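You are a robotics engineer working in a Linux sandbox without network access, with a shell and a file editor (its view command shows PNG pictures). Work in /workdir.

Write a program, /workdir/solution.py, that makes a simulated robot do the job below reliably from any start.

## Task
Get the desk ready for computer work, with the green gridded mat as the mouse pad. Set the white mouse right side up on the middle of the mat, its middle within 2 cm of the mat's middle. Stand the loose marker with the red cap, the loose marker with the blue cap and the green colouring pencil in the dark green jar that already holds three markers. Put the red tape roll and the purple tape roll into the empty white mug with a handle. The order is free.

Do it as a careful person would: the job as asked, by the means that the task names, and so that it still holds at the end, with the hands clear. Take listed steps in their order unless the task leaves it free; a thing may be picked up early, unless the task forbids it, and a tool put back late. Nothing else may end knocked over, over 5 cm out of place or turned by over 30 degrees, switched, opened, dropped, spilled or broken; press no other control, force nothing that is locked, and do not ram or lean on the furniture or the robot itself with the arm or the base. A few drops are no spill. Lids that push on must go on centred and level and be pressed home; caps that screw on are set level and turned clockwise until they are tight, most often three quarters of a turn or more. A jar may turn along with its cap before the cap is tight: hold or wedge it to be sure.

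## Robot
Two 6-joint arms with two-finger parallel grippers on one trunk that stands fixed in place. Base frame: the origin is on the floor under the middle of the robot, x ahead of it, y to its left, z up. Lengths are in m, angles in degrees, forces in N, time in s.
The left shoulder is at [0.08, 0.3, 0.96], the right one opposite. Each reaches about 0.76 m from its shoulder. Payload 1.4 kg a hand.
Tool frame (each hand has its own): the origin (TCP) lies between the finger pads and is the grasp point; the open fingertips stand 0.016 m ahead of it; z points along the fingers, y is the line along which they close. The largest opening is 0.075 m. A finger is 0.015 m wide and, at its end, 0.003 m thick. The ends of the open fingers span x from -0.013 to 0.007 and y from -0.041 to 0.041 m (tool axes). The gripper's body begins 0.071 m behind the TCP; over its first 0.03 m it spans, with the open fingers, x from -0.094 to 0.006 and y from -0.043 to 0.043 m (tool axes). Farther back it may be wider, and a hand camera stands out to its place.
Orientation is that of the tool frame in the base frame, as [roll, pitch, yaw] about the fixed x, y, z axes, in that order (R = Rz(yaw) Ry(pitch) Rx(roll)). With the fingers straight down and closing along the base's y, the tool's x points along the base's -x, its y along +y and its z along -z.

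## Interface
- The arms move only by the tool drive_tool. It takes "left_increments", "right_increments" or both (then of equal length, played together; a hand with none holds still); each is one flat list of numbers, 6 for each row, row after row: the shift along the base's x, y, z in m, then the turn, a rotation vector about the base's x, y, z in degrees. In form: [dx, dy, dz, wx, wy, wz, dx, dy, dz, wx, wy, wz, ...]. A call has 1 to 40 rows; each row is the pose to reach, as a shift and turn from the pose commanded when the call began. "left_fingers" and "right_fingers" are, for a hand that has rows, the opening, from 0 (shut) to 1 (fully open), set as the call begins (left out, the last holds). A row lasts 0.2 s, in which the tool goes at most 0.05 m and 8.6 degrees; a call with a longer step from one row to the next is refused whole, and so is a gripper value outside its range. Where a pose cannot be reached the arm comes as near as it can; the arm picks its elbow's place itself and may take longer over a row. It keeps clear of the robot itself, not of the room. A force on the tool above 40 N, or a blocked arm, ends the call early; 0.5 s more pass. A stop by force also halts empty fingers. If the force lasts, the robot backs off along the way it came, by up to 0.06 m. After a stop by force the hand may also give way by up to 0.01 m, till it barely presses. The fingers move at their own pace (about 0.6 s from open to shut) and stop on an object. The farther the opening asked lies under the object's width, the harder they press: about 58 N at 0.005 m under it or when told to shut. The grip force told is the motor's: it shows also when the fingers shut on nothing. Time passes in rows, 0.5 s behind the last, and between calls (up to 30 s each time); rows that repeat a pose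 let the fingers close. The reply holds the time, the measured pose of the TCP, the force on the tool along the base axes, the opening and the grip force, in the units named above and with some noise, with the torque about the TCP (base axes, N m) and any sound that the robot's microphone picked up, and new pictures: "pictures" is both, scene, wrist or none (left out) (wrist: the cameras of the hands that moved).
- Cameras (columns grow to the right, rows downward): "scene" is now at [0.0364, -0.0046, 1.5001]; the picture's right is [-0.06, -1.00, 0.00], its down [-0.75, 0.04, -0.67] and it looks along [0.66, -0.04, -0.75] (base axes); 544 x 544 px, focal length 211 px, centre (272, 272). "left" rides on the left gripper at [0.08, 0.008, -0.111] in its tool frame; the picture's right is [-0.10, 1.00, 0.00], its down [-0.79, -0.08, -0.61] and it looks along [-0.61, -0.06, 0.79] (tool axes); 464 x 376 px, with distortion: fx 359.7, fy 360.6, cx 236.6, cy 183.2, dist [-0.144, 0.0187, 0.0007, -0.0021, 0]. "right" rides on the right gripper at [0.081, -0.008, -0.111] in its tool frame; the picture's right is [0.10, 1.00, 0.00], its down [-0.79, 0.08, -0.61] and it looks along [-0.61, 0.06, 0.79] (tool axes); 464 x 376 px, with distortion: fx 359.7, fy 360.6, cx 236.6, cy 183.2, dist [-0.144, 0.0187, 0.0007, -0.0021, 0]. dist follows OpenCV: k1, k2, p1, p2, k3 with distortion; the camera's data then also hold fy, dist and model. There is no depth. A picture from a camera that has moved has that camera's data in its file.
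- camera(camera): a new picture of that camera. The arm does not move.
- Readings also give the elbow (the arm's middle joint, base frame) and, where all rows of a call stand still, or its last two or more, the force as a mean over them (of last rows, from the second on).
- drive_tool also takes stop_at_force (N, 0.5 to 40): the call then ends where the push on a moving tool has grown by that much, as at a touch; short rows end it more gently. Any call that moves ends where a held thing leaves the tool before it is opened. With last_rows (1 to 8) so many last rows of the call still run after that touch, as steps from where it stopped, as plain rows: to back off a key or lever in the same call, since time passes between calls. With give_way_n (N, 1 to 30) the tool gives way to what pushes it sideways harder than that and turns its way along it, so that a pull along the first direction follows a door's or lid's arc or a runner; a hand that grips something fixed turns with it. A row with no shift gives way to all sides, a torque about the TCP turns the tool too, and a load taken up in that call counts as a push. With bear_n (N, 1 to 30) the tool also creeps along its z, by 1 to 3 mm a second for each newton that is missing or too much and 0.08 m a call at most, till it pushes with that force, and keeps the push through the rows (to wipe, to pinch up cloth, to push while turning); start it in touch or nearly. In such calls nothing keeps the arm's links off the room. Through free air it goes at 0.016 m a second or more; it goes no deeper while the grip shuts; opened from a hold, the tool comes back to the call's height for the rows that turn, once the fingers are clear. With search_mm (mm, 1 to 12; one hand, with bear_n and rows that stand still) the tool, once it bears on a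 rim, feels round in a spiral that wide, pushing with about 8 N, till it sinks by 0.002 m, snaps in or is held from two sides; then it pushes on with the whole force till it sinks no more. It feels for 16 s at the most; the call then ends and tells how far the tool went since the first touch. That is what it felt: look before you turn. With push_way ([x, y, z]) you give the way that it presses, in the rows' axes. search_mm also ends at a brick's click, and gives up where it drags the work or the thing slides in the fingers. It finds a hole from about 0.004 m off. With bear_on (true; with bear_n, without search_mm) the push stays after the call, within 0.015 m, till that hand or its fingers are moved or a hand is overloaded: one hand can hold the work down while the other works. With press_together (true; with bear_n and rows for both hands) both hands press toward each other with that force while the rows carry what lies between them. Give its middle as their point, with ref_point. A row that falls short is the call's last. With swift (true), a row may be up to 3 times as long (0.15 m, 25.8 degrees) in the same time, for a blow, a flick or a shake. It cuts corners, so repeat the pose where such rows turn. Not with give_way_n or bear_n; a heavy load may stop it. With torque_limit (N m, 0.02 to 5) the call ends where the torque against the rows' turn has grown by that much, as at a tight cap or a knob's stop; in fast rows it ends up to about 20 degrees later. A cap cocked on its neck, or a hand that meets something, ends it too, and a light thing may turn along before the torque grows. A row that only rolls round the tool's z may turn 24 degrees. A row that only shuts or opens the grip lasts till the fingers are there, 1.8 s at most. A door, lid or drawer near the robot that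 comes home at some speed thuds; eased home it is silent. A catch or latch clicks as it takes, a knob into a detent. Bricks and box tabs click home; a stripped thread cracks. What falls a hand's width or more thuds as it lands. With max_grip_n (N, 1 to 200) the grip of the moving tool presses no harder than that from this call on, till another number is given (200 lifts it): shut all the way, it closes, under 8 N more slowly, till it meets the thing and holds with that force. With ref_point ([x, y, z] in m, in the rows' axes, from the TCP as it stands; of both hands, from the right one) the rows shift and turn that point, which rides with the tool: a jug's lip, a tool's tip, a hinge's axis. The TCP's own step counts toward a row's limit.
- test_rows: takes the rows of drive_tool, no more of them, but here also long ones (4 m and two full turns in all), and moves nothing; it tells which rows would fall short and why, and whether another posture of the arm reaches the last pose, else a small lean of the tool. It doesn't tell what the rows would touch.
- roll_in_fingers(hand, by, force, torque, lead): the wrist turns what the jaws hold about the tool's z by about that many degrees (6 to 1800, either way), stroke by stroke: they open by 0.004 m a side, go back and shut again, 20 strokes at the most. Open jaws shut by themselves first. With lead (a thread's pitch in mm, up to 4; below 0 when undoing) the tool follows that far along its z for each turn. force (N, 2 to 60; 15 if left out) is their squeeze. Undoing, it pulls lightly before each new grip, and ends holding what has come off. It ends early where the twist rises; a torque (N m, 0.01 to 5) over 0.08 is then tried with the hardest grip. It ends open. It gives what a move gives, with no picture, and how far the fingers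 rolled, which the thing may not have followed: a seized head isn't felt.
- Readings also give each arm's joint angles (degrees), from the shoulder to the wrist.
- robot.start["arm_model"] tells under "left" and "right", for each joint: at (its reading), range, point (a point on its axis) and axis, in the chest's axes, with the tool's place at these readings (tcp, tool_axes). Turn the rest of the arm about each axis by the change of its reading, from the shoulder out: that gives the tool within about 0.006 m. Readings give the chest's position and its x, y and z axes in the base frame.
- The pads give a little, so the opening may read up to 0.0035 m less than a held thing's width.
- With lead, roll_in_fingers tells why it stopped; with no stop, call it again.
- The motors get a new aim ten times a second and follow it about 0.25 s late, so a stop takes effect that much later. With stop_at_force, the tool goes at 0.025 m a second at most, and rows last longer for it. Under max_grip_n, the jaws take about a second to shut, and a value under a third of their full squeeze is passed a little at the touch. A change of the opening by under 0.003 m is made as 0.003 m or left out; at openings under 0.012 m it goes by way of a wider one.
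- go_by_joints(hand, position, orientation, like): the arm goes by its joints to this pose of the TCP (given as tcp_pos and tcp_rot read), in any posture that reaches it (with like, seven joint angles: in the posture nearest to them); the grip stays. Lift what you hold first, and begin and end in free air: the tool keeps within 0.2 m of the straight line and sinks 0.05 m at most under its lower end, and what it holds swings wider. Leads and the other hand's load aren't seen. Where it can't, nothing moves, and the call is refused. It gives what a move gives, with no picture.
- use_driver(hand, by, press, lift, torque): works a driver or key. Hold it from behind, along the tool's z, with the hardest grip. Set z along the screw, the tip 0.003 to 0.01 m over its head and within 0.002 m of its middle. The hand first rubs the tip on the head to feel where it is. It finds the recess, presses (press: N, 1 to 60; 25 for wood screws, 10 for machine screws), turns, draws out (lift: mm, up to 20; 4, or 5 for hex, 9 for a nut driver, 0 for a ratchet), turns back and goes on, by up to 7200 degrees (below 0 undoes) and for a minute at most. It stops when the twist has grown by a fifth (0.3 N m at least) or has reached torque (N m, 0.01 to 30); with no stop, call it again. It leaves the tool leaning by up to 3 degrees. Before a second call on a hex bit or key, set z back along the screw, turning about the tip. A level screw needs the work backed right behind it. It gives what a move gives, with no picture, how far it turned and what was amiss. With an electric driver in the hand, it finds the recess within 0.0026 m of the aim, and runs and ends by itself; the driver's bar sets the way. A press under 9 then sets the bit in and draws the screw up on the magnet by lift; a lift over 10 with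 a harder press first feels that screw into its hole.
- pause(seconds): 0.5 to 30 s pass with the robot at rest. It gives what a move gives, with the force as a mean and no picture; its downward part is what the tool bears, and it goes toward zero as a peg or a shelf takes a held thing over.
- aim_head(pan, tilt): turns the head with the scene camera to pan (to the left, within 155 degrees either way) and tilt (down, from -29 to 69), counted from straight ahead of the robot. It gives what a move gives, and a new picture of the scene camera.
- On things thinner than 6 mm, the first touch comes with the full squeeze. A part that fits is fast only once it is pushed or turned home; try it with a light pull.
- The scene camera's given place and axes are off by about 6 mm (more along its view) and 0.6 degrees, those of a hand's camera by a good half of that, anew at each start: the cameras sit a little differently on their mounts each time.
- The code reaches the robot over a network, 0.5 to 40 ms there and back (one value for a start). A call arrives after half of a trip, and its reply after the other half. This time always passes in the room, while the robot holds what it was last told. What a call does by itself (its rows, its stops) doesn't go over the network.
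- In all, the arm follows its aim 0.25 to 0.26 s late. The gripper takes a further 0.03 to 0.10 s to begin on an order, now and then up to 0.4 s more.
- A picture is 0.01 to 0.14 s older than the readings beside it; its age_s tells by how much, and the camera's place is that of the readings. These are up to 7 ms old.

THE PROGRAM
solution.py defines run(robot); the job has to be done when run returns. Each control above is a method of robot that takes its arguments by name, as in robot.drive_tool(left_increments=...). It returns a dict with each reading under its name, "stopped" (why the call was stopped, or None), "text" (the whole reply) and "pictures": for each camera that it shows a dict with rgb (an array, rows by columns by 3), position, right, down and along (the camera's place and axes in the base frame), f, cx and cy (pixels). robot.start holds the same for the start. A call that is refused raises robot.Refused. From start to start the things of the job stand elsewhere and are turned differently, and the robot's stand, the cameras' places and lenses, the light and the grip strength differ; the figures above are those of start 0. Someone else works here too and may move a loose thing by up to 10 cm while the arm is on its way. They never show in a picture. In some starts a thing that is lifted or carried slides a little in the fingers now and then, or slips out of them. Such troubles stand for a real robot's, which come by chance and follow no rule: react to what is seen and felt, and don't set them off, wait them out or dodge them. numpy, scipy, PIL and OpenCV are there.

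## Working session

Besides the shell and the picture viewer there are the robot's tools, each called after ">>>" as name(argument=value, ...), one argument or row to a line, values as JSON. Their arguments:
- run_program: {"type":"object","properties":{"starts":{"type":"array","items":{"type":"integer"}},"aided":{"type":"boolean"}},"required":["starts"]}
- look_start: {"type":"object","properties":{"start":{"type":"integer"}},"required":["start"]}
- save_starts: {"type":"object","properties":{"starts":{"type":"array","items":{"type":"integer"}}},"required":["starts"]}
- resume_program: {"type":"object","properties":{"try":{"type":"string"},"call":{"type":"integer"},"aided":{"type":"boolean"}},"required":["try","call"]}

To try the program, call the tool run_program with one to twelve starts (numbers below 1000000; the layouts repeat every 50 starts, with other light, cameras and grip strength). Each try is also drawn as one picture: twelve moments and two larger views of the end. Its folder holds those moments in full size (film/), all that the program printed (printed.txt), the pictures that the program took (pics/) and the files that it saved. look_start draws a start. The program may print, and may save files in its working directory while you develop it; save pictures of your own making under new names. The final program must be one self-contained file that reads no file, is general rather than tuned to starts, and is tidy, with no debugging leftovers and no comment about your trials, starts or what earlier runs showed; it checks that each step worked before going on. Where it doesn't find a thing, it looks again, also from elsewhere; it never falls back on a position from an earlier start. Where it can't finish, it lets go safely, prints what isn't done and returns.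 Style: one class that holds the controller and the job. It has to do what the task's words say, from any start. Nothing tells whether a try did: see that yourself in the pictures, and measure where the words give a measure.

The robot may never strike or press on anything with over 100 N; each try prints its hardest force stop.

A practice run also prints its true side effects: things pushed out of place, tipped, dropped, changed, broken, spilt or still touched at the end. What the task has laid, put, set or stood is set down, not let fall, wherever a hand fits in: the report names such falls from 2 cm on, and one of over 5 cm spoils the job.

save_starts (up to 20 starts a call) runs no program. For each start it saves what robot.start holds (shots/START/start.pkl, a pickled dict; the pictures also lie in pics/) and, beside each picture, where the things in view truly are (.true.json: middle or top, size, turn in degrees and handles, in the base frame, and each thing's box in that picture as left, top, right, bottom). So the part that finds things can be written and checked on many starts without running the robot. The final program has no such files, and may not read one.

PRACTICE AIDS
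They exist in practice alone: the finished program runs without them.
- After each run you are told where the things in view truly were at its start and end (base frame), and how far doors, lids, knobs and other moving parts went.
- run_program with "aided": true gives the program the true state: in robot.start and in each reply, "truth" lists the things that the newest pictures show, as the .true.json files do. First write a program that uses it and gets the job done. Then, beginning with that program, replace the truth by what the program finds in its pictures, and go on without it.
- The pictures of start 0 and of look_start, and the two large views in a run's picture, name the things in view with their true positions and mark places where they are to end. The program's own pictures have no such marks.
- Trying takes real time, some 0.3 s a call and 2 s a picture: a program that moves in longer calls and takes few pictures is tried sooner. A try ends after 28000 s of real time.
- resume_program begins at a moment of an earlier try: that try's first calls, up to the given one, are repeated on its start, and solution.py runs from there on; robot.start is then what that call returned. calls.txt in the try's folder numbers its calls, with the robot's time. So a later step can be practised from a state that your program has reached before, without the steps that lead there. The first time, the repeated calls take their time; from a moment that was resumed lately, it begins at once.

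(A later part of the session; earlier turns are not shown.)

```bash
cd /workdir && cat src/d_grasps.py src/e_finding.py
```

```text
# ---------------------------------------------------------------- things and how to hold them

def pen_shape(long, radius, anchor, sides, ends):
    """A pen along x. Its edges are sought at sides (x, y, part) and ends (x, way, part)."""
    half = long / 2 - radius
    return Record(kind="pen", half=np.array([half, 0.0]), radius=radius, height=2 * radius, thin=0.8 * radius,
                  sides=np.array(sides), ends=np.array(ends), anchor=anchor, overhang=0.05, tries=200,
                  balls=np.array([[x, 0, 0, radius] for x in np.linspace(-half, half, 9)]))


def round_shape(kind, radius, inner, height):
    return Record(kind=kind, half=np.zeros(2), radius=radius, inner=inner, height=height, thin=0.004, anchor=0.0,
                  stations=np.linspace(-0.4, 0.4, int(height / 0.012)) * height, overhang=0.0, tries=4000,
                  balls=np.c_[(radius - height / 2) * level(np.arange(8) * np.pi / 4), np.full(8, height / 2)])


MARKER = pen_shape(0.14, 0.0062, 0.048,
                   [[x, y, 0] for x in np.r_[-0.064, np.linspace(0.03, 0.064, 6)] for y in (0.0063, -0.0063)]
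                   + [[x, y, 1] for x in np.linspace(-0.054, 0.02, 9) for y in (0.0056, -0.0056)],
                   [[0.07, 1, 0], [0.07, 1, 0], [0.025, -1, 0], [-0.069, -1, 0]])
PENCIL = pen_shape(0.158, 0.0035, 0.0, [[x, y, y > 0] for x in np.linspace(-0.07, 0.07, 18) for y in (0.0035, -0.0035)],
                   [[0.075 * way, way, part] for way in (1, -1) for part in (0, 1)])
ROLL = round_shape("roll", 0.023, 0.0145, 0.015)
MUG = round_shape("mug", 0.04, 0.036, 0.095)
JAR = round_shape("jar", 0.0345, 0.0325, 0.1)
CANDLE = round_shape("candle", 0.04, 0.04, 0.087)
MOUSE = Record(kind="mouse", half=np.array([0.0185, 0.0]), radius=0.029, height=0.033, thin=0.01, anchor=0.0,
               dome=np.array([0.049, 0.0295, 0.0165]), overhang=0.0, tries=1500,
               balls=np.array([[x, y, 0, 0.0165] for x, y in ((0.031, 0), (-0.031, 0), (0, 0.0125), (0, -0.0125))]))
VESSEL_FLOOR = DESK + 0.005


def solid_of(thing):
    shape = thing.shape
    return block(thing.place, heading(thing.axes[:, 0]), shape.half, thing.place[2] - DESK + shape.height / 2,
                 shape.radius)


def load_of(shape, place, axes):
    """Spheres that cover a thing with this pose."""
    return np.c_[place + shape.balls[:, :3] @ axes.T, shape.balls[:, 3]]


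def biting(points, axes, tip_height):
    """Tool places that put the fingers' middle line through points, their lowest corner at a height."""
    rise = axes[:, 2]
    corner = np.abs(rise[:, 0]) * 0.006
    back = (tip_height + corner - points[:, 2]) / (rise @ FINGER_WAY)
    return points - apply(axes, FINGER_TIP - back[:, None] * FINGER_WAY)


def pen_grasps(shape, near_end):
    """Grasps across a pen, with its longer part toward the tool's x."""
    insets = (0.016, 0.026) if near_end else (0.03, 0.05, 0.07)
    end, inset, lean, side = combinations((0, np.pi), insets, np.radians(np.arange(-25, 26, 5)),
                                          np.radians(np.arange(-12, 13, 3))).T
    axes = tool_axes(end, 0.0, side) @ about("y", lean)
    points = level(end) * (shape.half[0] + shape.radius - inset)[:, None]
    opening = 2 * shape.radius + 0.013
    cost = (side * 0.033 / shape.radius) ** 2 * 4 + ((lean - 0.12) / 0.35) ** 2 + 20 * np.abs(inset - insets[0])
    tips = -shape.radius + np.abs(np.sin(side)) * opening / 4
    return biting(points, axes, tips), axes, cost, opening


def roll_grasps(shape, _):
    """Grasps on the wall of a roll, one finger in its hole."""
    azimuth, lean, wall = combinations(np.radians(np.arange(0, 360, 10)), np.radians(np.arange(0, 56, 5)), (1, -1)).T
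    axes = tool_axes(azimuth, lean)
    points = axes[:, :, 1] * (0.0165 * wall)[:, None] + shape.height / 2 * UP
    return biting(points, axes, 0.003 - shape.height / 2), axes, ((lean - 0.33) / 0.3) ** 2, 0.028


def mouse_grasps(shape, _):
    """Grasps across the middle of the mouse."""
    azimuth, lean, side = combinations((0, np.pi), np.radians(np.arange(-10, 51, 5)), np.radians([-6, -3, 0, 3, 6])).T
    axes = tool_axes(azimuth, 0.0, side) @ about("y", -lean)
    points = np.tile([0.0, 0.0, -0.006], (len(axes), 1))
    tips = 0.002 - shape.height / 2 + np.abs(np.sin(side)) * FULL_OPENING / 2
    return biting(points, axes, tips), axes, ((lean - 0.25) / 0.4) ** 2 + (side / 0.07) ** 2, FULL_OPENING


def approach(places, axes):
    """Strokes that come to these tool poses from behind and, at last, from above."""
    above = places + 0.025 * UP
    return np.stack([above + 0.035 * unit(UP - 2 * axes[:, :, 2]), above, places], 1)


def grasps_of(arm, thing, solids, near_end=True):
    """The grasps that an arm can make on a thing, easiest first; poses are in the thing's own axes."""
    family = {"pen": pen_grasps, "roll": roll_grasps, "mouse": mouse_grasps}[thing.shape.kind]
    places, axes, cost, opening = family(thing.shape, near_end)
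    strokes = approach(thing.place + places @ thing.axes.T, thing.axes @ axes)
    q, cramp = stroke_costs(arm, strokes, thing.axes @ axes, solids, opening, NO_LOAD)
    cost = cost + cramp
    return [Record(arm=arm, place=places[k], axes=axes[k], opening=opening, hover=q[k, 0], cost=cost[k])
            for k in np.argsort(cost) if np.isfinite(cost[k])]


def hold_of(shape, grasp):
    """Pose of a thing in the tool frame once it is held by this grasp."""
    return Record(shape=shape, place=-grasp.place @ grasp.axes, axes=grasp.axes.T, opening=grasp.opening)


def best_stroke(q, places, axes, cost):
    k = np.argmin(cost)
    return Record(hover=q[k, 0], places=places[k], axes=axes[k], cost=cost[k]) if np.isfinite(cost[k]) else None


def lay_stroke(arm, hold, spots, yaws, cost, solids):
    """Best way to lay the held thing down on one of these spots, turned by the yaw that goes with it."""
    axes = about("z", yaws) @ hold.axes.T
    places = approach(spots + hold.shape.height / 2 * UP - axes @ hold.place, axes)
    q, cramp = stroke_costs(arm, places, axes, solids, hold.opening, load_of(hold.shape, hold.place, hold.axes))
    return best_stroke(q, places, axes, cost + cramp)


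def mug_stroke(arm, hold, mug, floor, solids):
    """Best way to reach down into the mug with a held roll, as near to the floor as the fingers fit."""
    rim = 0.023 * level(np.arange(16) * np.pi / 8)
    roll = hold.place + np.r_[rim + 0.0075 * UP, rim - 0.0075 * UP] @ hold.axes.T
    points = np.r_[roll, finger_points(0.017, np.arange(0.016, -0.051, -0.003))]
    lean, side = combinations(np.radians(np.arange(0, 51, 5)), np.radians(np.arange(-25, 26, 5))).T
    turned = points @ tool_axes(0.0, lean, side).transpose(0, 2, 1)
    lowest = turned[..., 2].min(1)
    depth, middle = np.zeros(len(lean)), np.zeros((len(lean), 3))
    for trial in np.arange(0.03, DESK + MUG.height - floor, 0.002):
        inside = (turned[..., 2] < (lowest + trial)[:, None])[..., None]
        centre = at_height((np.where(inside, turned, 1).min(1) + np.where(inside, turned, -1).max(1)) / 2, 0.0)
        for share in 0.3 / np.arange(2, 14):
            away = np.where(inside, at_height(turned, 0.0) - centre[:, None], 0)
            centre += share * 0.3 * away[np.arange(len(lean)), np.argmax(length(away), 1)]
        fits = length(away).max(1) < MUG.inner - 0.002
        depth[fits], middle[fits] = trial, centre[fits]
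    fall = DESK + MUG.height - floor - depth + apply(tool_axes(0.0, lean, side), hold.place)[:, 2] - lowest - 0.0075

    k, azimuth = combinations(np.flatnonzero(depth), heading(mug.place - arm.base) + np.radians(np.arange(-90, 91, 15))).T
    k = k.astype(int)
    axes = tool_axes(azimuth, lean[k], side[k])
    entry = at_height(mug.place, DESK + MUG.height - lowest[k]) - apply(about("z", azimuth), middle[k])
    places = np.stack([entry + 0.018 * UP, entry - depth[k, None] * UP], 1)
    q, cramp = stroke_costs(arm, places, axes, solids, 0.017, NO_LOAD)
    return best_stroke(q, places, axes, 250 * fall[k] + cramp)


def pen_ends(hold):
    """The tip of a held pen that goes down, and the way to it, in the tool frame."""
    way = hold.axes[:, 0] * np.sign(hold.axes[0, 0])
    return hold.place + way * (hold.shape.half[0] + hold.shape.radius), way


def jar_stroke(arm, hold, jar, solids):
    """Best way to bring a held pen over the jar's rim from the side and to lower it inside the wall."""
    foot, way = pen_ends(hold)
    swing, slant = combinations(np.radians(np.arange(-45, 46, 7.5)), np.radians([0, 3, 6])).T
    azimuth = heading(jar.place - arm.base) + swing
    axes = tool_axes(azimuth, np.arctan2(way[0], way[2]) + slant)
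    out, slope = -level(azimuth), -axes @ way
    entry = at_height(jar.place, DESK + JAR.height + 0.012) + out * (JAR.inner - hold.shape.radius - 0.006)
    feet = np.stack([entry + 0.03 * out, entry, entry - slope * (DESK + JAR.height + 0.012 - VESSEL_FLOOR)], 1)
    places = feet - (axes @ foot)[:, None]
    q, cramp = stroke_costs(arm, places, axes, solids, 2 * hold.shape.radius + 0.006, NO_LOAD)
    return best_stroke(q, places, axes, cramp + (swing / 0.6) ** 2 + (slant / 0.1) ** 2)


def finger_mask(arm, opening):
    """Pixels of a hand camera that the arm's own fingers leave free."""
    view = changed(arm.lens, place=arm.eye + arm.error[12:15], axes=turn(arm.error[15:]) @ arm.eye_axes)
    points = finger_points(opening, FINGER_PROFILE[:, 0])
    free = np.ones(view.rgb.shape[:2], np.uint8)
    for side in (1, -1):
        cv2.fillConvexPoly(free, cv2.convexHull(project(view, points[points[:, 1] * side > 0]).astype(np.int32)), 0)
    return cv2.erode(free, np.ones((9, 9))).astype(np.float32)


def viewpoint(arm, points, wanted, solids, blockers=(), distance=0.25):
    """Joints from which the hand camera sees the points, looking as nearly along the wanted way as it can."""
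    random = np.random.default_rng(0)
    middle = points.mean(0)
    swing, lean, side, roll, far, up, across = random.uniform(
        [-0.7, -0.3, -0.6, -1.9, 0.75, -0.5, -0.15], [0.7, 1.3, 0.6, 1.9, 1.7, -0.3, 0.15], (8000, 7)).T
    axes = tool_axes(heading(middle - arm.base) + swing, lean, side, roll)
    look = apply(axes, unit(np.c_[up, across, np.ones(len(up))]))
    q = joints_for(arm, middle - look * (far * distance)[:, None] - axes @ arm.eye, axes)
    cost = 6 * length(look - unit(wanted)) + 3 * np.abs(np.log(far)) + 0.2 * np.abs(roll)
    order = np.argsort(np.where(joint_room(arm, q) > 0.08, cost, np.inf))[:min(1500, (joint_room(arm, q) > 0.08).sum())]
    q, cost = q[order], cost[order]
    eyes, eye_axes = eye_pose(arm, q)
    pixels = project(changed(arm.lens, place=eyes[:, None], axes=eye_axes), points)
    seen = sample(cv2.erode(finger_mask(arm, arm.opening), np.ones((21, 21)), borderValue=0), pixels) > 0.5
    for blocker in blockers:
        rays = points + np.linspace(0.1, 0.8, 8)[:, None, None, None] * (eyes[:, None] - points)
        seen &= distance_to(blocker, rays).min(0) > -0.012
    gap = clearance(arm, q, list(solids) + list(blockers), arm.opening, arm.load)
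    cost = np.where(gap > 0.02, cost + 15 * (1 - seen.mean(1)), np.inf)
    return q[np.argmin(cost)] if np.isfinite(cost).any() else None


def outline_of(arm, q, opening, load):
    """The arm in these postures, as something for the other arm to keep away from."""
    centres, radii = arm_spheres(arm, np.reshape(q, (-1, 6)), opening, load)
    keep = (radii > 0.015) | (radii == 0) | (np.arange(len(radii)) >= len(radii) - len(load))
    return Record(spheres=np.concatenate([np.c_[posture, radii + 0.015][keep] for posture in centres]))


# ---------------------------------------------------------------- finding things

def desk_tone(view, mat):
    """Logarithm of the desk's colour round the mat, which serves as the grey card."""
    local = combinations(np.arange(-0.17, 0.17, 0.004), np.arange(-0.14, 0.14, 0.004))
    beyond = (np.abs(local) - MAT_HALF).max(1)
    ring = at_height(mat, DESK) + at_height(local[(beyond > 0.008) & (beyond < 0.035)], 0.0) @ about("z", mat[2]).T
    return np.log(np.median(sample(view.rgb, project(view, ring)), 0) + 6)


def painted(view, tone, free=None):
    """The view with a map for each colour that matters; free marks the pixels to go by."""
    logs = np.log(blur(view.rgb, 0.6) + 6)
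    r, g, b = np.moveaxis(logs - tone + [0.16, 0.0, -0.09], -1, 0)
    warm, cool, light = r - g, b - g, (r + g + b) / 3
    colours = dict(
        red=ramp(warm, 0.3, 0.55) * ramp(cool, -0.4, -0.25) * ramp(cool, 0.3, 0.18) * ramp(r, -1.6, -1.1),
        blue=ramp(cool - warm, 0.25, 0.55) * ramp(warm, 0.05, -0.1) * ramp(cool, 0.05, 0.25),
        purple=ramp(cool, 0.06, 0.2) * ramp(warm, -0.05, 0.06),
        green=ramp(cool - 0.24 * warm, -0.18, -0.42) * ramp(warm, 0.15, 0.0),
        olive=ramp(cool, -0.18, -0.35) * ramp(warm, 0.25, 0.1) * ramp(warm, -0.65, -0.45) * ramp(light, -0.1, -0.4),
        white=ramp(np.abs(warm), 0.18, 0.08) * ramp(np.abs(cool), 0.24, 0.14) * ramp(light, -0.7, -0.2),
        dark=ramp(light, -0.8, -1.2),
        wood=ramp(np.abs(warm - 0.17), 0.13, 0.07) * ramp(np.abs(cool + 0.1), 0.15, 0.09) * ramp(light, -0.7, -0.4))
    free = np.ones(light.shape) if free is None else free
    return changed(view, logs=np.dstack([logs, free]).astype(np.float32), colours=colours)


def covered(view, points, grow=2):
    """Pixels within the outline of these points."""
    mask = np.zeros(view.rgb.shape[:2], np.uint8)
    cv2.fillConvexPoly(mask, cv2.convexHull(np.clip(project(view, points), -2000, 2000).round().astype(np.int32)), 1)
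    return cv2.dilate(mask, np.ones((2 * grow + 1, 2 * grow + 1))) > 0


def can(thing, low, high, radius=None):
    """Points on two level circles round a thing, at these heights above the desk."""
    ring = (radius or thing.shape.radius) * level(np.arange(24) * np.pi / 12)
    return np.concatenate([at_height(thing.place, DESK + height) + ring for height in (low, high)])


def without(view, mask):
    """The painted view with some pixels left out."""
    return changed(view, logs=view.logs * np.dstack([np.ones(mask.shape)] * 3 + [~mask]).astype(np.float32),
                   colours={name: colour * ~mask for name, colour in view.colours.items()})


def edges_of(shape, eye):
    """Edges of a shape seen from places in its own axes.

    Gives points and outward directions for each place, and for each point its part
    (0 or 1, for the two colours) and whether the background lies beyond it.
    """
    ring = level(np.arange(24) * np.pi / 12)
    if shape.kind == "pen":
        side = unit(np.cross([1.0, 0.0, 0.0], eye))[:, None]
        x, way, part = np.r_[shape.sides, shape.ends].T
        end = (np.arange(len(x)) >= len(shape.sides))[:, None]
        outward = np.where(end, np.outer(way, [1, 0, 0]), side * way[:, None])
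        return np.outer(x, [1, 0, 0]) + outward * ~end, outward, part, np.ones(len(x))
    if shape.kind == "mouse":
        look = unit(eye / shape.dome)[:, None]
        across = unit(np.cross(look, [0.1, 0.0, 0.0]))
        outward = ring[:, :1] * across + ring[:, 1:2] * np.cross(look, across)
        return outward * shape.dome, outward / shape.dome, np.zeros(24, int), np.ones(24)
    top = np.sign(eye[:, None, 2:]) * shape.height / 2 * UP
    behind = (eye @ ring.T < shape.radius)[..., None]
    flank = level(heading(eye)[:, None] + np.outer(np.arccos(np.minimum(shape.radius / length(eye[:, :2]), 1)), [1, -1]))
    flank = np.repeat(flank, len(shape.stations), 1)
    points = np.concatenate([shape.radius * ring + np.where(behind, top, -top), shape.inner * ring + top,
                             shape.radius * flank + np.outer(np.tile(shape.stations, 2), UP)], 1)
    outward = np.concatenate([ring + 0 * top, -ring + 0 * top, flank], 1)
    part = np.r_[np.zeros(24, int), np.ones(24, int), np.zeros(flank.shape[1], int)]
    return points, outward, part, 1 - part


def match(view, thing, places, axes, reach):
    """How well each pose of a thing explains the picture, and the share of its edges in sight."""
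    eye = apply(axes.transpose(0, 2, 1), view.place - places)
    points, outward, part, backed = edges_of(thing.shape, eye)
    rays = points - eye[:, None]
    outward = unit(outward - unit(rays) * (outward * unit(rays)).sum(-1, keepdims=True))
    pixel = length(rays)[..., None] / view.focus[0]
    inner, outer = (project(view, places[:, None] + (points + outward * way) @ axes.transpose(0, 2, 1))
                    for way in (-np.minimum(np.maximum(reach, pixel), thing.shape.thin), np.maximum(reach, 1.5 * pixel)))
    within, beyond = sample(view.logs, inner), sample(view.logs, outer)
    seen = np.minimum(within[..., 3], beyond[..., 3]) > 0.99
    edge = np.sqrt(np.minimum(length((within - beyond)[..., :3]), 1.5))
    score = 1.0
    for k, colour in enumerate(thing.colours):
        mine = part == k
        inside, outside = (sample(view.colours[colour], pixels[:, mine]) if colour else 1.0 for pixels in (inner, outer))
        gain = inside * (edge[:, mine] + 0.4 * backed[mine]) - 0.5 * outside * backed[mine]
        score = score * np.maximum(np.where(seen[:, mine], gain, 0.2).mean(1), 0.02)
    return score ** (1 / len(thing.colours)), seen.mean(1)


def best_pose(view, thing, starts, moves, pull=0.0):
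    """The thing at the pose that best explains the picture.

    The search begins at starts (shifts and turns from its present pose) and goes on
    along the given moves, in ever smaller steps; pull favours poses near the present one.
    """
    random = np.random.default_rng(0)
    trials = starts
    for size in 0.6 ** np.arange(7):
        places, axes = thing.place + trials[:, :3], turn(trials[:, 3:]) @ thing.axes
        parts = [match(view, thing, places[k:k + 4000], axes[k:k + 4000], 0.003 * size) for k in range(0, len(trials), 4000)]
        score, seen = np.concatenate(parts, 1)
        order = np.argsort(pull * length(trials * [1, 1, 2, 0.05, 0.05, 0.05]) - score)[:max(3, int(40 * size))]
        trials = np.r_[trials[order], trials[random.choice(order, 500)] + size * random.normal(size=(500, len(moves))) @ moves]
    return changed(thing, place=places[order[0]], axes=axes[order[0]], score=score[order[0]], seen=seen[order[0]])


def sliding(shape):
    """Steps in which a thing may lie differently on the desk."""
    moves = np.diag([0.003, 0.003, 0, 0, 0, 0.003 / max(1.5 * shape.half[0], 1e-9)])
    return moves[[0, 1, 5] if shape.half[0] else [0, 1]]


def search_desk(view, thing, desk):
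    """The thing at its likeliest place on the desk."""
    shape, cell = thing.shape, 0.004
    ticks = [np.arange(-half, half, cell) for half in desk.half + shape.overhang]
    ground = at_height(desk.place + at_height(combinations(*ticks), 0.0) @ desk.axes.T, DESK + shape.height / 2)
    colour = sample(view.colours[thing.colours[0]], project(view, ground)).reshape(len(ticks[0]), -1)
    size = 0.5 * shape.radius / cell
    likely = (blur(colour, size) - 0.7 * blur(colour, 3 * size + 1)).ravel()
    yaws = {"pen": np.radians(np.arange(0, 360 if shape.anchor else 180, 4)),
            "mouse": np.radians(np.arange(0, 180, 15))}.get(shape.kind, np.zeros(1))
    cells, yaw = combinations(np.argsort(-likely)[:shape.tries], yaws).T
    starts = np.c_[ground[cells.astype(int)] - shape.anchor * level(yaw), np.outer(yaw, UP)]
    return best_pose(view, changed(thing, place=np.zeros(3), axes=np.eye(3)), starts, sliding(shape))


def search_near(view, thing, moves, spread):
    """The thing at its likeliest pose within some steps of the present one."""
    starts = np.random.default_rng(0).uniform(-1, 1, (4000, len(moves))) * spread @ moves
    return best_pose(view, thing, np.r_[starts, starts[:500] / 3], moves, 3.0)


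def handle_yaw(view, mug):
    """Heading of the mug's handle."""
    yaws = np.radians(np.arange(0, 360, 5))
    out, up = np.array([[0.052, 0.062, 0.071, 0.072, 0.071, 0.062, 0.052], [0.026, 0.028, 0.04, 0.052, 0.064, 0.076, 0.078]])
    points = at_height(mug.place, DESK) + level(yaws)[:, None] * out[:, None] + np.outer(up, UP)
    white = np.where(covered(view, can(mug, 0.0, MUG.height), 0), 0.6, view.colours["white"])
    return yaws[np.argmax(ndimage.gaussian_filter1d(sample(white, project(view, points)).mean(1), 1.0, mode="wrap"))]


def find_desk(view, mat, bearing):
    """The free part of the desk, and blocks for the wall and for what stands to either side."""
    cell = 0.004
    ahead, aside = np.arange(-0.4, 0.45, cell), np.arange(-0.55, 0.55, cell)
    local = at_height(combinations(ahead, aside), 0.0).reshape(len(ahead), len(aside), 3)

    def plan(colour, yaw):
        return sample(view.colours[colour], project(view, at_height(mat, DESK) + local @ about("z", yaw).T))

    def steps(yaw):
        slope = ndimage.gaussian_filter1d(plan("wood", yaw)[:, np.abs(aside) < 0.32].mean(1), 1.0, order=1)
        return slope * (ahead < -0.03), -slope * (ahead > 0.06)

    yaw = max(bearing + np.radians(np.arange(-45, 45, 0.5)), key=lambda yaw: sum(step.max() for step in steps(yaw)))
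    front, back = (ahead[np.argmax(step)] for step in steps(yaw))
    rows = (ahead > front) & (ahead < back)
    logs = sample(view.logs, project(view, at_height(mat, DESK) + local[rows] @ about("z", yaw).T))[..., :3]
    seam = np.percentile(length(ndimage.gaussian_filter1d(logs, 0.8, axis=1, order=1)), 30, axis=0)
    wood = np.where(aside < -0.15, np.percentile(plan("wood", yaw)[rows], 80, axis=0), 1)
    unbroken = np.roll(np.minimum.accumulate(wood[::-1])[::-1], -3)
    right = aside[np.argmax(ndimage.uniform_filter1d(seam, 3) * unbroken * ramp(aside, -0.55, -0.15) ** 0.5 * (aside < -0.15))]

    def box(near, far, low, high, height):
        middle = at_height(mat, 0.0) + about("z", yaw) @ [(near + far) / 2, (low + high) / 2, 0]
        return block(middle, yaw, ((far - near) / 2, (high - low) / 2), height)

    def corner(colour, deep, wide):
        """Near right corner of the best patch of a colour left of the mat."""
        picture = plan(colour, yaw)
        n, m = int(deep / cell), int(wide / cell)
        kernel = np.zeros((n + 4, m + 2), np.float32)
        kernel[4:, 2:], kernel[4:, :2], kernel[:4, 2:] = 1 / (n * m), -0.2 / n, -0.08 / m
        fit = cv2.filter2D(picture, -1, kernel, anchor=(2, 4), borderType=cv2.BORDER_CONSTANT)
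        fit *= np.outer((ahead > front) & (ahead < back - 0.8 * deep), (aside > 0.1) & (aside < 0.42))
        i, j = np.unravel_index(np.argmax(fit), fit.shape)
        return (ahead[i] - cell / 2, aside[j] - cell / 2) if fit[i, j] > 0.4 else None

    furniture = [box(back + 0.02, back + 0.5, -1.0, 1.0, 1.0), box(front - 0.05, back, right - 0.5, right - 0.045, 0.17)]
    keyboard, stand = corner("white", 0.11, 0.09), corner("dark", 0.17, 0.009)
    if keyboard:
        furniture.append(box(keyboard[0], keyboard[0] + 0.125, keyboard[1], keyboard[1] + 0.4, 0.016))
    if stand:
        furniture.append(box(stand[0], back, stand[1], stand[1] + 0.3, 0.155))
    left = min([found[1] for found in (keyboard, stand) if found] + [0.35])
    return box(front + 0.008, back, right, left, 0.0), furniture
```

```bash
cd /workdir && cat src/m_job_motion.py harness.py x2.py x3.py
```

```text
# ---------------------------------------------------------------- the job

class DeskJob:
    def __init__(self, robot):
        self.robot = robot
        self.reply = robot.start
        self.arms = [make_arm(robot.start, hand) for hand in ("left", "right")]
        self.head_error = np.zeros(6)
        self.bearing = np.radians(robot.start["head pan, tilt"][0])
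        self.mat = None

    # ---- readings

    def call(self, control, **arguments):
        self.reply = {**self.reply, **getattr(self.robot, control)(**arguments)}
        return self.reply

    def joints(self, arm):
        q = read_joints(self.reply, arm.hand)
        return q - JOINT_PLAY * np.clip((arm.aim - q) / np.radians(0.12), -1, 1)

    def pose(self, arm):
        return true_pose(arm, self.joints(arm))

    def width(self, arm):
        return self.reply[arm.hand + "_grip_width"]

    def head_view(self, pan, tilt):
        reply = self.call("aim_head", pan=float(np.clip(np.degrees(pan), -150, 150)), tilt=float(np.degrees(tilt)))
        return corrected_head(make_view(reply["pictures"]["scene"]), self.head_error)

    def hand_view(self, arm):
        self.drive(arm, [arm.aim], pictures="wrist")
        view = make_view(self.reply["pictures"][arm.hand])
        place, axes = eye_pose(arm, self.joints(arm))
        return changed(view, place=place, axes=axes)

    # ---- motion

    def drive(self, arm, path, opening=None, **options):
        """Play joint waypoints, one a row. False if the robot ended the move early."""
        if opening is not None:
            arm.opening = opening
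            options[arm.hand + "_fingers"] = float(opening / FULL_OPENING)
        for first in range(0, len(path), 40):
            part = np.array(path[first:first + 40])
            places, axes = forward(arm, part)
            rows = np.c_[places - arm.command[0], np.degrees(turn_vector(axes @ arm.command[1].T))]
            reply = self.robot.drive_tool(**{arm.hand + "_increments": rows.ravel().tolist()}, **options)
            self.reply = {**self.reply, **reply}
            if reply["stopped"] or "out of reach" in reply["text"]:
                arm.command, arm.aim = read_pose(reply, arm.hand), read_joints(reply, arm.hand)
                return False
            arm.command, arm.aim = (places[-1], axes[-1]), part[-1]
        return True

    def rows_to(self, arm, start, goal, step=0.04):
        """Evenly spaced joint waypoints whose tool steps fit into rows."""
        fine = np.linspace(start, goal, 31)
        places, axes = forward(arm, fine)
        shift = length(np.diff(places, axis=0)).max()
        swing = length(turn_vector(axes[1:] @ axes[:-1].transpose(0, 2, 1))).max()
        count = int(np.ceil(30 * max(shift / step, swing / np.radians(190 * step), 1e-6)))
        return list(np.linspace(start, goal, count + 1)[1:])

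    def travel(self, arm, waypoints, step=0.04, **options):
        """Go through joint waypoints, leading each joint by what friction holds it back."""
        path, last, lead = [], self.joints(arm), arm.aim - self.joints(arm)
        for goal in waypoints:
            way = goal - last
            lead = np.clip(lead + 4 * way, *JOINT_DRAG)
            command = np.clip(goal + lead, arm.limits[:, 0] + 0.005, arm.limits[:, 1] - 0.005)
            path += self.rows_to(arm, path[-1] if path else arm.aim, command, step)
            last = goal
        return self.drive(arm, path + path[-1:], **options)

    def settle(self, arm, goal, tolerance=0.0015):
        """Nudge the command until the tool rests at the goal."""
        for _ in range(3):
            if length(true_pose(arm, goal)[0] - self.pose(arm)[0]) < tolerance:
                break
            gap, lead = goal - self.joints(arm), arm.aim - self.joints(arm)
            breakaway = np.where(gap > 0, np.maximum(lead, 0.7 * JOINT_DRAG[1]), np.minimum(lead, 0.7 * JOINT_DRAG[0]))
            command = np.where(np.abs(gap) > np.radians(0.1), goal + breakaway, arm.aim)
            if not self.drive(arm, [command] * 2):
                raise RuntimeError("the arm was stopped")

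    def slide(self, arm, place, axes=None, step=0.02, **options):
        """Move the tool along a straight line; returns the joints at its end."""
        start, start_axes = self.pose(arm)
        path = straight(arm, start, start_axes, place, start_axes if axes is None else axes, step)
        if np.isnan(path).any() or not self.travel(arm, path, 1.5 * step, **options):
            raise RuntimeError("a straight move could not be finished")
        return path[-1]

    def move(self, arm, goal, solids, **options):
        """Go to a posture round the solids and the other arm."""
        other = self.other(arm)
        solids = solids + [outline_of(other, self.joints(other), other.opening, other.load)]
        path = None if goal is None else find_path(arm, self.joints(arm), goal, solids)
        if path is None or not self.travel(arm, path, **options):
            raise RuntimeError("a move could not be finished")

    def grip(self, arm, opening, **options):
        self.drive(arm, [arm.aim] * 3, opening, **options)
        arm.opening = self.width(arm)

    def other(self, arm):
        return self.arms[arm is self.arms[0]]

    def raise_arms(self):
        for arm in self.arms:
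            azimuth = arm.sign * self.joints(arm)[0]
            self.travel(arm, [self.folded(arm, azimuth)])

    def folded(self, arm, azimuth):
        """Joints that hold the hand high and close to its shoulder."""
        return inverse(arm, at_height(arm.base + 0.29 * level(azimuth), DESK + 0.27), tool_axes(azimuth, 0.25))

    def park(self, arm):
        """Swing the arm outward until it no longer hides the desk from the head."""
        outward = -arm.sign
        azimuth = outward * min(np.radians(35) + 1.6 * max(outward * self.bearing, 0), np.radians(135))
        self.travel(arm, [self.folded(arm, azimuth)])

    # ---- calibration

    def calibrate_head(self):
        for offset in np.radians([0, 45, -45, 90, -90]):
            mat = find_mat(self.head_view(self.bearing + offset, np.radians(50)))
            if mat is not None:
                break
        self.bearing = heading(mat)
        for arm in self.arms:
            self.park(arm)
        views = [self.head_view(self.bearing + pan, tilt)
                 for pan, tilt in np.radians([[0, 68], [40, 55], [-40, 55], [-25, 30], [25, 30], [0, 28]])]
        self.mat, self.head_error = fit_mat(views, find_mat(views[0]))

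    def calibration_poses(self, arm, count):
        """Poses from which the hand camera sees the mat, chosen to tell the most about the arm."""
        random = np.random.default_rng(0)
        middle = at_height(self.mat, MAT_TOP)
        lean, side, roll, distance, dx, dy = random.uniform(
            [-0.3, -0.7, -2.0, 0.2, -0.04, -0.04], [1.0, 0.7, 2.0, 0.34, 0.04, 0.04], (6000, 6)).T
        axes = tool_axes(heading(middle - arm.base), lean, side, roll)
        look = axes @ unit([-0.45, 0, 0.89])
        places = middle + np.c_[dx, dy, 0 * dx] - look * distance[:, None] - axes @ arm.eye
        q = inverse(arm, places, axes)
        q = q[(joint_room(arm, q) > 0.08) & (places[:, 2] > DESK + 0.13) & (look[:, 2] < -0.6)
              & (places[:, 2] + (axes @ arm.eye)[:, 2] > DESK + 0.2) & (length((places - middle)[:, :2]) < 0.14)]
        place, axes = eye_pose(arm, q, np.zeros(18))
        slopes = []
        for error in np.diag(ERROR_SPREAD):
            moved, turned = eye_pose(arm, q, error)
            slopes.append(np.c_[(moved - place) / 0.001, turn_vector(turned @ axes.transpose(0, 2, 1)) / 0.003])
        slopes = np.stack(slopes, -1)
        gains = slopes.transpose(0, 2, 1) @ slopes
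        known, chosen = np.eye(18), []
        for _ in range(count):
            chosen.append(np.argmax(np.linalg.slogdet(known + gains)[1]))
            known = known + gains[chosen[-1]]
            gains[length(q - q[chosen[-1]]) < 0.3] = 0
        return sorted(q[chosen], key=lambda joints: joints[5])

    def calibrate_arm(self, arm):
        sightings, pictures = [], []
        for q in self.calibration_poses(arm, 8):
            self.travel(arm, [q])
            view = self.hand_view(arm)
            pictures.append(view.rgb)
            seen = pose_from_grid(view, self.mat)
            if seen is not None:
                sightings.append((self.joints(arm), *seen))
                arm.error = fit_arm(arm, sightings)
        arm.error = fit_arm(arm, sightings, eye_shift(arm, np.mean(pictures, 0)))
        self.park(arm)
        return sightings


import pickle as _pk, traceback as _tb, time as _tm
_LOG=[]; _F=open('dbg.txt','w')
np.set_printoptions(precision=3,suppress=True,linewidth=200)
def dbg(*a): print(f'[{len(_LOG)-1}]',*a,file=_F,flush=True)
class _Rec:
    def __init__(s,r): s._r=r; s.start=r.start; s.Refused=r.Refused; _LOG.append(('start',{},r.start))
    def __getattr__(s,n):
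        def f(**k):
            o=getattr(s._r,n)(**k); _LOG.append((n,k,o))
            ex=[l for l in o['text'].split('\n') if not l.startswith(('left_','right_','time_s','chest','head','taken')) and 'joints allow' not in l]
            if ex or o.get('stopped'): dbg('  reply:',o.get('stopped'),ex)
            return o
        return f
def _save():
    for n,k,r in _LOG:
        for p in (r.get('pictures') or {}).values():
            if 'rgb' in p: p['png']=cv2.imencode('.png',p.pop('rgb'))[1]
    _pk.dump(_LOG,open('log.pkl','wb'))
def tru(name,reply=None):
    for n,k,r in _LOG[::-1]:
        t=[t for t in r.get('truth',[]) if t['name']==name]
        if t: return t
def run(robot):
    try: main(_Rec(robot))
    except Exception: print(_tb.format_exc()[-1500:]); dbg(_tb.format_exc())
    finally: _save()
import pickle
def T_now(j):
    j.head_view(j.bearing,np.radians(55)); return j.reply['truth']
def short(T,names=('paint marker','colouring pencil','washi tape roll','wireless mouse','marker jar','blank mug')):
    return [(t['name'][-6:],[round(c*1000) for c in t['centre']],t.get('yaw'),t.get('tilt')) for t in T if t['name'] in names]
def err(j,a,p): return ((j.pose(a)[0]-p)*1000).round(1)
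def gopark(j,a,S):
    az=-a.sign*np.radians(40); j.move(a,j.folded(a,az),S)
def pick(j,g,t,S):
    a=g.arm; j.move(a,g.hover,S+[solid_of(t)],opening=g.opening); j.hand_view(a)
    R=t.axes@g.axes; P=approach((t.place+t.axes@g.place)[None],R[None])[0]
    j.slide(a,P[1],R); q=j.slide(a,P[2]+.015*UP,R,step=.01); e0=err(j,a,P[2]+.015*UP); j.settle(a,q); e1=err(j,a,P[2]+.015*UP)
    q=j.slide(a,P[2],R,step=.008); e2=err(j,a,P[2]); f=j.reply[a.hand+'_wrist_force']
    p,Rr=j.pose(a); j.grip(a,0.)
    dbg(' pick',t.name,a.hand,'errs',e0,e1,e2,f,'closed',err(j,a,P[2]),j.width(a),j.reply[a.hand+'_grip_force'],j.reply[a.hand+'_wrist_force'])
    p,Rr=j.pose(a); h=hold_of(t.shape,g); h.place[[0,2]]=((t.place-p)@Rr)[[0,2]]
    j.slide(a,P[1],R,step=.01); j.slide(a,P[0],R); j.hand_view(a); a.load=load_of(t.shape,h.place,h.axes)
    inhand(j,a,t,h); return h
def inhand(j,a,t,h):
    p,R=j.pose(a); T=T_now(j); c=min(T,key=lambda u:length(np.array(u['centre'])-p-R@h.place))
    dbg(' in hand',c['name'],((np.array(c['centre'])-p)@R*1000).round(1),'expected',(h.place*1000).round(1),'yaw/tilt',c.get('yaw'),c.get('tilt'),'w',j.width(a))
def to_mug(j,a,h,t,th,S,floor,extra=0.):
    p=mug_stroke(a,h,th['mug'],floor,S); MS,JS=vessel_solids(th)
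    j.move(a,p.hover,S+MS); j.settle(a,p.hover); j.hand_view(a); inhand(j,a,t,h)
    dbg(' mug stroke',p.places,p.cost,p.axes[2])
    goal=p.places[1]; j.slide(a,goal+.01*UP,p.axes,step=.01)
    for d in np.arange(.01,-extra-.001,-.005):
        j.slide(a,goal+d*UP,p.axes,step=.005); e=err(j,a,goal+d*UP); dbg('  down',d,e,j.reply[a.hand+'_wrist_force'])
        if e[2]>4: break
    j.hand_view(a); inhand(j,a,t,h); j.grip(a,.019); a.load=NO_LOAD; j.hand_view(a)
    j.slide(a,p.places[0],p.axes,step=.012); j.hand_view(a); dbg(short(T_now(j),('washi tape roll','blank mug')))
def to_jar(j,a,h,t,th,S):
    MS,JS=vessel_solids(th); p=jar_stroke(a,h,th['jar'],S+JS[:1]); w=j.other(a)
    j.move(a,p.hover,S+JS); j.settle(a,p.hover); inhand(j,a,t,h)
    foot,way=pen_ends(h); f=p.places[0]+p.axes@foot; jt=at_height(th['jar'].place,.85)
    pts=np.r_[[f,f-p.axes@way*.06,f-p.axes@way*.11],jt+.036*level(np.arange(4)*np.pi/2)]
    side=p.axes[:,1]*np.sign(p.axes[:,1]@(f-w.base))
    q=viewpoint(w,pts,unit(side-.5*UP),S+JS,[outline_of(a,joints_for(a,p.places,np.array([p.axes]*3)),a.opening,NO_LOAD)],.28)
    j.move(w,q,S+JS,opening=FULL_OPENING); j.hand_view(w)
    j.slide(a,p.places[1],p.axes,step=.008); j.hand_view(w)
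    for sh in(.3,.6,.9,1.):
        g=p.places[1]+sh*(p.places[2]-p.places[1]); j.slide(a,g,p.axes,step=.01); dbg('  down',sh,err(j,a,g),j.reply[a.hand+'_wrist_force'])
    j.hand_view(w); inhand(j,a,t,h); j.grip(a,2*t.shape.radius+.007); a.load=NO_LOAD; j.hand_view(w)
    j.slide(a,p.places[2]+.04*unit(at_height(-p.axes[:,2],.5)),p.axes,step=.012); j.hand_view(w); dbg(short(T_now(j),('paint marker','colouring pencil','marker jar')))
def lay(j,a,h,p,S,op):
    j.move(a,p.hover,S); j.slide(a,p.places[1],p.axes); q=j.slide(a,p.places[2]+.01*UP,p.axes,step=.01); j.settle(a,q)
    j.slide(a,p.places[2],p.axes,step=.005); dbg('  lay',err(j,a,p.places[2])); j.grip(a,op); a.load=NO_LOAD
    j.slide(a,p.places[1],p.axes,step=.012); j.slide(a,p.places[0],p.axes); j.hand_view(a)
def resume(robot,path='/workdir/runs/005_start2/state.pkl'):
    import base64
    j=object.__new__(DeskJob); j.robot=robot; j.reply=robot.start; j.bearing=0.08
    j.arms,j.mat,j.head_error,n=pickle.loads(base64.b64decode(STATE))
    for a in j.arms: a.load=NO_LOAD; a.lens.rgb=np.zeros((376,464,3),'f4')
    return j
def main(robot):
    j=resume(robot); l,r=j.arms; th=true_things(T_now(j)); F=true_furniture([.437,.34]); dbg(short(j.reply['truth']))
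    MS,JS=vessel_solids(th)
    def others(n): return [solid_of(u) for m,u in th.items() if m not in(n,'mug','jar')]
    n=min(('r0','r1'),key=lambda n:th[n].place[1]); t=th[n]; S=F+others(n)
    g=[g for g in grasps_of(r,t,S+MS+JS)][0]; h=pick(j,g,t,S+MS+JS); to_mug(j,r,h,t,th,S+JS,DESK+.008,.015); del th[n]
    for n in ('m0','m1','pencil'):
        t=th[n]; S=F+others(n); G=grasps_of(r,t,S+MS+JS)
        g=next(g for g in G if jar_stroke(r,hold_of(t.shape,g),th['jar'],S+MS+JS[:1]))
        h=pick(j,g,t,S+MS+JS); to_jar(j,r,h,t,th,S+MS); del th[n]
    gopark(j,r,F+MS+JS)
    n=[n for n in th if n[0]=='r'][0]; t=th[n]; S=F+others(n)+MS+JS
    g=grasps_of(l,t,S)[0]; h=pick(j,g,t,S); yaws=np.radians(np.arange(0,360,15))
    p=lay_stroke(l,h,np.tile([.45,.02,MAT_TOP],(len(yaws),1)),yaws,0,S); lay(j,l,h,p,S,.028); gopark(j,l,S)
    t=min([u for u in true_things(T_now(j)).values() if u.shape is ROLL],key=lambda u:u.place[0]); dbg('relay',t.place); del th[n]
    g=grasps_of(r,t,S)[0]; h=pick(j,g,t,S); to_mug(j,r,h,t,th,F+JS,DESK+.022); gopark(j,r,S)
    t=th['mouse']; S=F+MS+JS; g=grasps_of(l,t,S)[0]; h=pick(j,g,t,S)
    p=lay_stroke(l,h,np.tile(at_height(j.mat,MAT_TOP),(2,1)),np.array([0,np.pi]),0,S); lay(j,l,h,p,S,.075); gopark(j,l,S); dbg(short(T_now(j)))
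```

```bash
cd /workdir && cat dev.py tworld.py t1.py p1.py v3.py mkstate.py; ls runs; ls runs/006_start2 | head -20; ls start0/pics
```

```text
import glob,pickle,json,sys,time
exec(''.join(open(f).read() for f in sorted(glob.glob('/workdir/src/*.py'))))
np.set_printoptions(precision=2,suppress=True,linewidth=200)
def truth(s):
    seen={}
    for c in ('scene','left','right'):
        for t in json.load(open(f'/workdir/shots/{s}/pics/000_{c}.true.json'))['things']: seen[(t['name'],tuple(t['centre']))]=t
    return list(seen.values())
def shot(s): return pickle.load(open(f'/workdir/shots/{s}/start.pkl','rb'))
def log(run): return pickle.load(open(f'/workdir/runs/{run}/log.pkl','rb'))
def sheet(ims,n=3,name='/workdir/v/a.png'):
    ims=[np.clip(i,0,255).astype('u1') for i in ims]; ims=[np.dstack([i]*3) if i.ndim==2 else i for i in ims]
    ims=[i if i.shape==ims[0].shape else cv2.resize(i,ims[0].shape[1::-1]) for i in ims]
    while len(ims)%n: ims.append(ims[0]*0)
    cv2.imwrite(name,np.vstack([np.hstack(ims[i:i+n]) for i in range(0,len(ims),n)])[...,::-1])
def log(run):
    L=pickle.load(open(glob.glob(f'/workdir/runs/{run}/log.pkl')[0],'rb'))
    for n,k,r in L:
        for p in (r.get('pictures') or {}).values():
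            if 'png' in p: p['rgb']=cv2.imdecode(p.pop('png'),1)
    return L
def true_things(T):
    """things and furniture from truth lists (dev only)"""
    out={}; jar=[t for t in T if t['name']=='marker jar']
    def mk(name,shape,t,off=0.,yaw0=0.):
        R=about('z',np.radians(t.get('yaw',0))+yaw0)
        out[name]=Record(name=name,shape=shape,place=np.array(t['centre'])+R[:,0]*off,axes=R,tilt=t.get('tilt'))
    nm=nr=0
    for t in T:
        n=t['name']
        if n=='wireless mouse': mk('mouse',MOUSE,t,0,np.pi/2)
        if n=='marker jar': mk('jar',JAR,t)
        if n=='blank mug': mk('mug',MUG,t)
        if n=='colouring pencil': mk('pencil',PENCIL,t)
        if n=='paint marker' and t['centre'][2]<.8: mk('m%d'%nm,MARKER,t); nm+=1
        if n=='washi tape roll': mk('r%d'%nr,ROLL,t); nr+=1
    return out
def true_furniture(key,yaw=0.):
    R=about('z',yaw); o=np.array([key[0],key[1],0])-R@[.437,.34,0]
    def b(x0,x1,y0,y1,h): return block(o+R@[(x0+x1)/2,(y0+y1)/2,0],yaw,((x1-x0)/2,(y1-y0)/2),h)
    return [b(.3,.75,-.75,-.315,.17),b(.75,1.,-1,1,1.),b(.52,.713,.312,.6,.155),b(.38,.5,.30,.7,.016),post(o+R@[.66,-.045,0],.042,.085)]
def vessel_solids(th):
    m=th['mug']; return [solid_of(m),block(m.place+m.axes[:,0]*.055,heading(m.axes[:,0]),(.016,0),.085,.007)],[solid_of(th['jar']),post(th['jar'].place,.024,.146)]
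from dev import *
exec(open('tworld.py').read())
import sys
for s in range(36):
    st=shot(s); arms=[make_arm(st,h) for h in('left','right')]; T=truth(s); th=true_things(T)
    key=[t for t in T if t['name']=='keyboard enter key']
    if not key or len(th)<8: print(s,'missing',list(th)); continue
    F=true_furniture(key[0]['centre'],np.radians(45) if s==9 else 0); MS,JS=vessel_solids(th); o=[]; t0=time.time()
    mat=[t for t in T if t['name']=='craft mat'][0]
    for n,t in th.items():
        if n in('mug','jar'): continue
        S=F+[solid_of(u) for m,u in th.items() if m not in(n,'mug','jar')]
        r=[]
        for a in arms:
            G=grasps_of(a,t,S+MS+JS); best=None; seen=set()
            for g in G:
                h=hold_of(t.shape,g); k=tuple(np.round(np.r_[h.place*1000,h.axes[:,2]*20]))
                if k in seen: continue
                seen.add(k)
                if len(seen)>(2 if t.shape is ROLL else 40): break
                if t.shape is ROLL: p=mug_stroke(a,h,th['mug'],DESK+.008,F+JS)
                elif t.shape is MOUSE: p=lay_stroke(a,h,np.tile(at_height(mat['centre'],MAT_TOP),(2,1)),np.array([0,np.pi])+(.78 if s==9 else 0),0,F+MS+JS)
                else: p=jar_stroke(a,h,th['jar'],F+MS+JS[:1])
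                if p and (best is None or g.cost+p.cost<sum(best)): best=(g.cost,p.cost)
            r.append(f'{best[0]:.0f}+{best[1]:.0f}' if best else (f'{G[0].cost:.0f}+X' if G else '-'))
        o.append(n[:2]+' '+'|'.join(r))
    print(s,'  '.join(sorted(o)),f'{time.time()-t0:.0f}s',flush=True)
from dev import *
exec(open('tworld.py').read())
V=pickle.load(open('V.pkl','rb')); ims=[]
TH=[Record(name=n,shape=s,colours=c) for n,s,c in [('mug',MUG,('white',None)),('jar',JAR,('olive',None)),('candle',CANDLE,('dark',None)),('red roll',ROLL,('red','red')),('purple',ROLL,('purple','purple')),('red m',MARKER,('red','white')),('blue m',MARKER,('blue','white')),('pencil',PENCIL,('green','green')),('mouse',MOUSE,('white',))]]
def draw(im,v,t,f=lambda p:p):
    pts=edges_of(t.shape,((v.place-t.place)@t.axes)[None])[0][0]@t.axes.T+t.place
    for p in f(project(v,pts)): cv2.circle(im,tuple(np.round(p*4).astype(int).tolist()),4,(255,255,0),-1,cv2.LINE_AA,2)
if __name__=='__main__':
  for s in (map(int,sys.argv[1].split(',')) if len(sys.argv)>1 else V):
    T=truth(s); th=true_things(T); mt=[t for t in T if t['name']=='craft mat'][0]; mat=np.r_[mt['centre'][:2],np.radians(mt['yaw'])]
    th['mug'].place=th['mug'].place-th['mug'].axes[:,0]*.0185
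    t0=time.time(); v=painted(V[s],desk_tone(V[s],mat)); desk,F=find_desk(v,mat,heading(mat)); key=np.array([t for t in T if t['name']=='keyboard enter key'][0]['centre'])
    loc=lambda b:((b.place-key)@desk.axes)[:2]
    o=[f'yaw {np.degrees(heading(desk.axes[:,0])):.1f} desk {((loc(desk)-desk.half)*1000).round()}{((loc(desk)+desk.half)*1000).round()}']+[str(((loc(b)-b.half)*1000).round()) for b in F[2:]]
    o2=[]
    for t in TH:
        r=search_desk(v,t,desk)
        if t.shape in(MUG,JAR,CANDLE): hy=handle_yaw(v,r) if t.shape is MUG else hy; v=without(v,covered(v,can(r,0,t.shape.height+.03*(t.shape is JAR)),1))
        c=[u for u in th.values() if u.shape is t.shape]
        e=min([length((u.place-r.place)[:2]) for u in c]) if c else 0
        o2.append(f'{t.name} {r.score:.2f}/{e*1000:.0f}')
    print(s,o[0][:27],round(np.degrees(hy-heading(th['mug'].axes[:,0])+np.pi)%360-180),'|',*[x for x in o2 if x[:3] in ('pen','blu','jar','mug')],flush=True)
from dev import *
run=sys.argv[1]; L=log(run); ims=[]
want=[int(x) for x in sys.argv[2].split(',')] if len(sys.argv)>2 else None
for i,(n,k,o) in enumerate(L):
    for c,p in (o.get('pictures') or {}).items():
        if want is None: print(i,c,end='; ')
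        elif i in want:
            im=np.ascontiguousarray(p['rgb']); cv2.putText(im,f'{i} {c}',(5,18),0,.6,(255,255,0),2); ims.append(im)
if ims: sheet(ims,int(sys.argv[3]) if len(sys.argv)>3 else 3)
from dev import *
import base64
arms,mat,he,n=pickle.load(open(sys.argv[1],'rb'))
for a in arms: a.lens.rgb=None
open('state_blob.py','w').write('STATE=%r\n'%base64.b64encode(pickle.dumps((arms,mat,he,n))))
003_start0
004_start14
004_start2
005_start2
006_start2
calls.txt
dbg.txt
film
film.png
log.pkl
pics
printed.txt
solution.py
000_left.json
000_left.png
000_right.json
000_right.png
000_scene.json
000_scene.png
```

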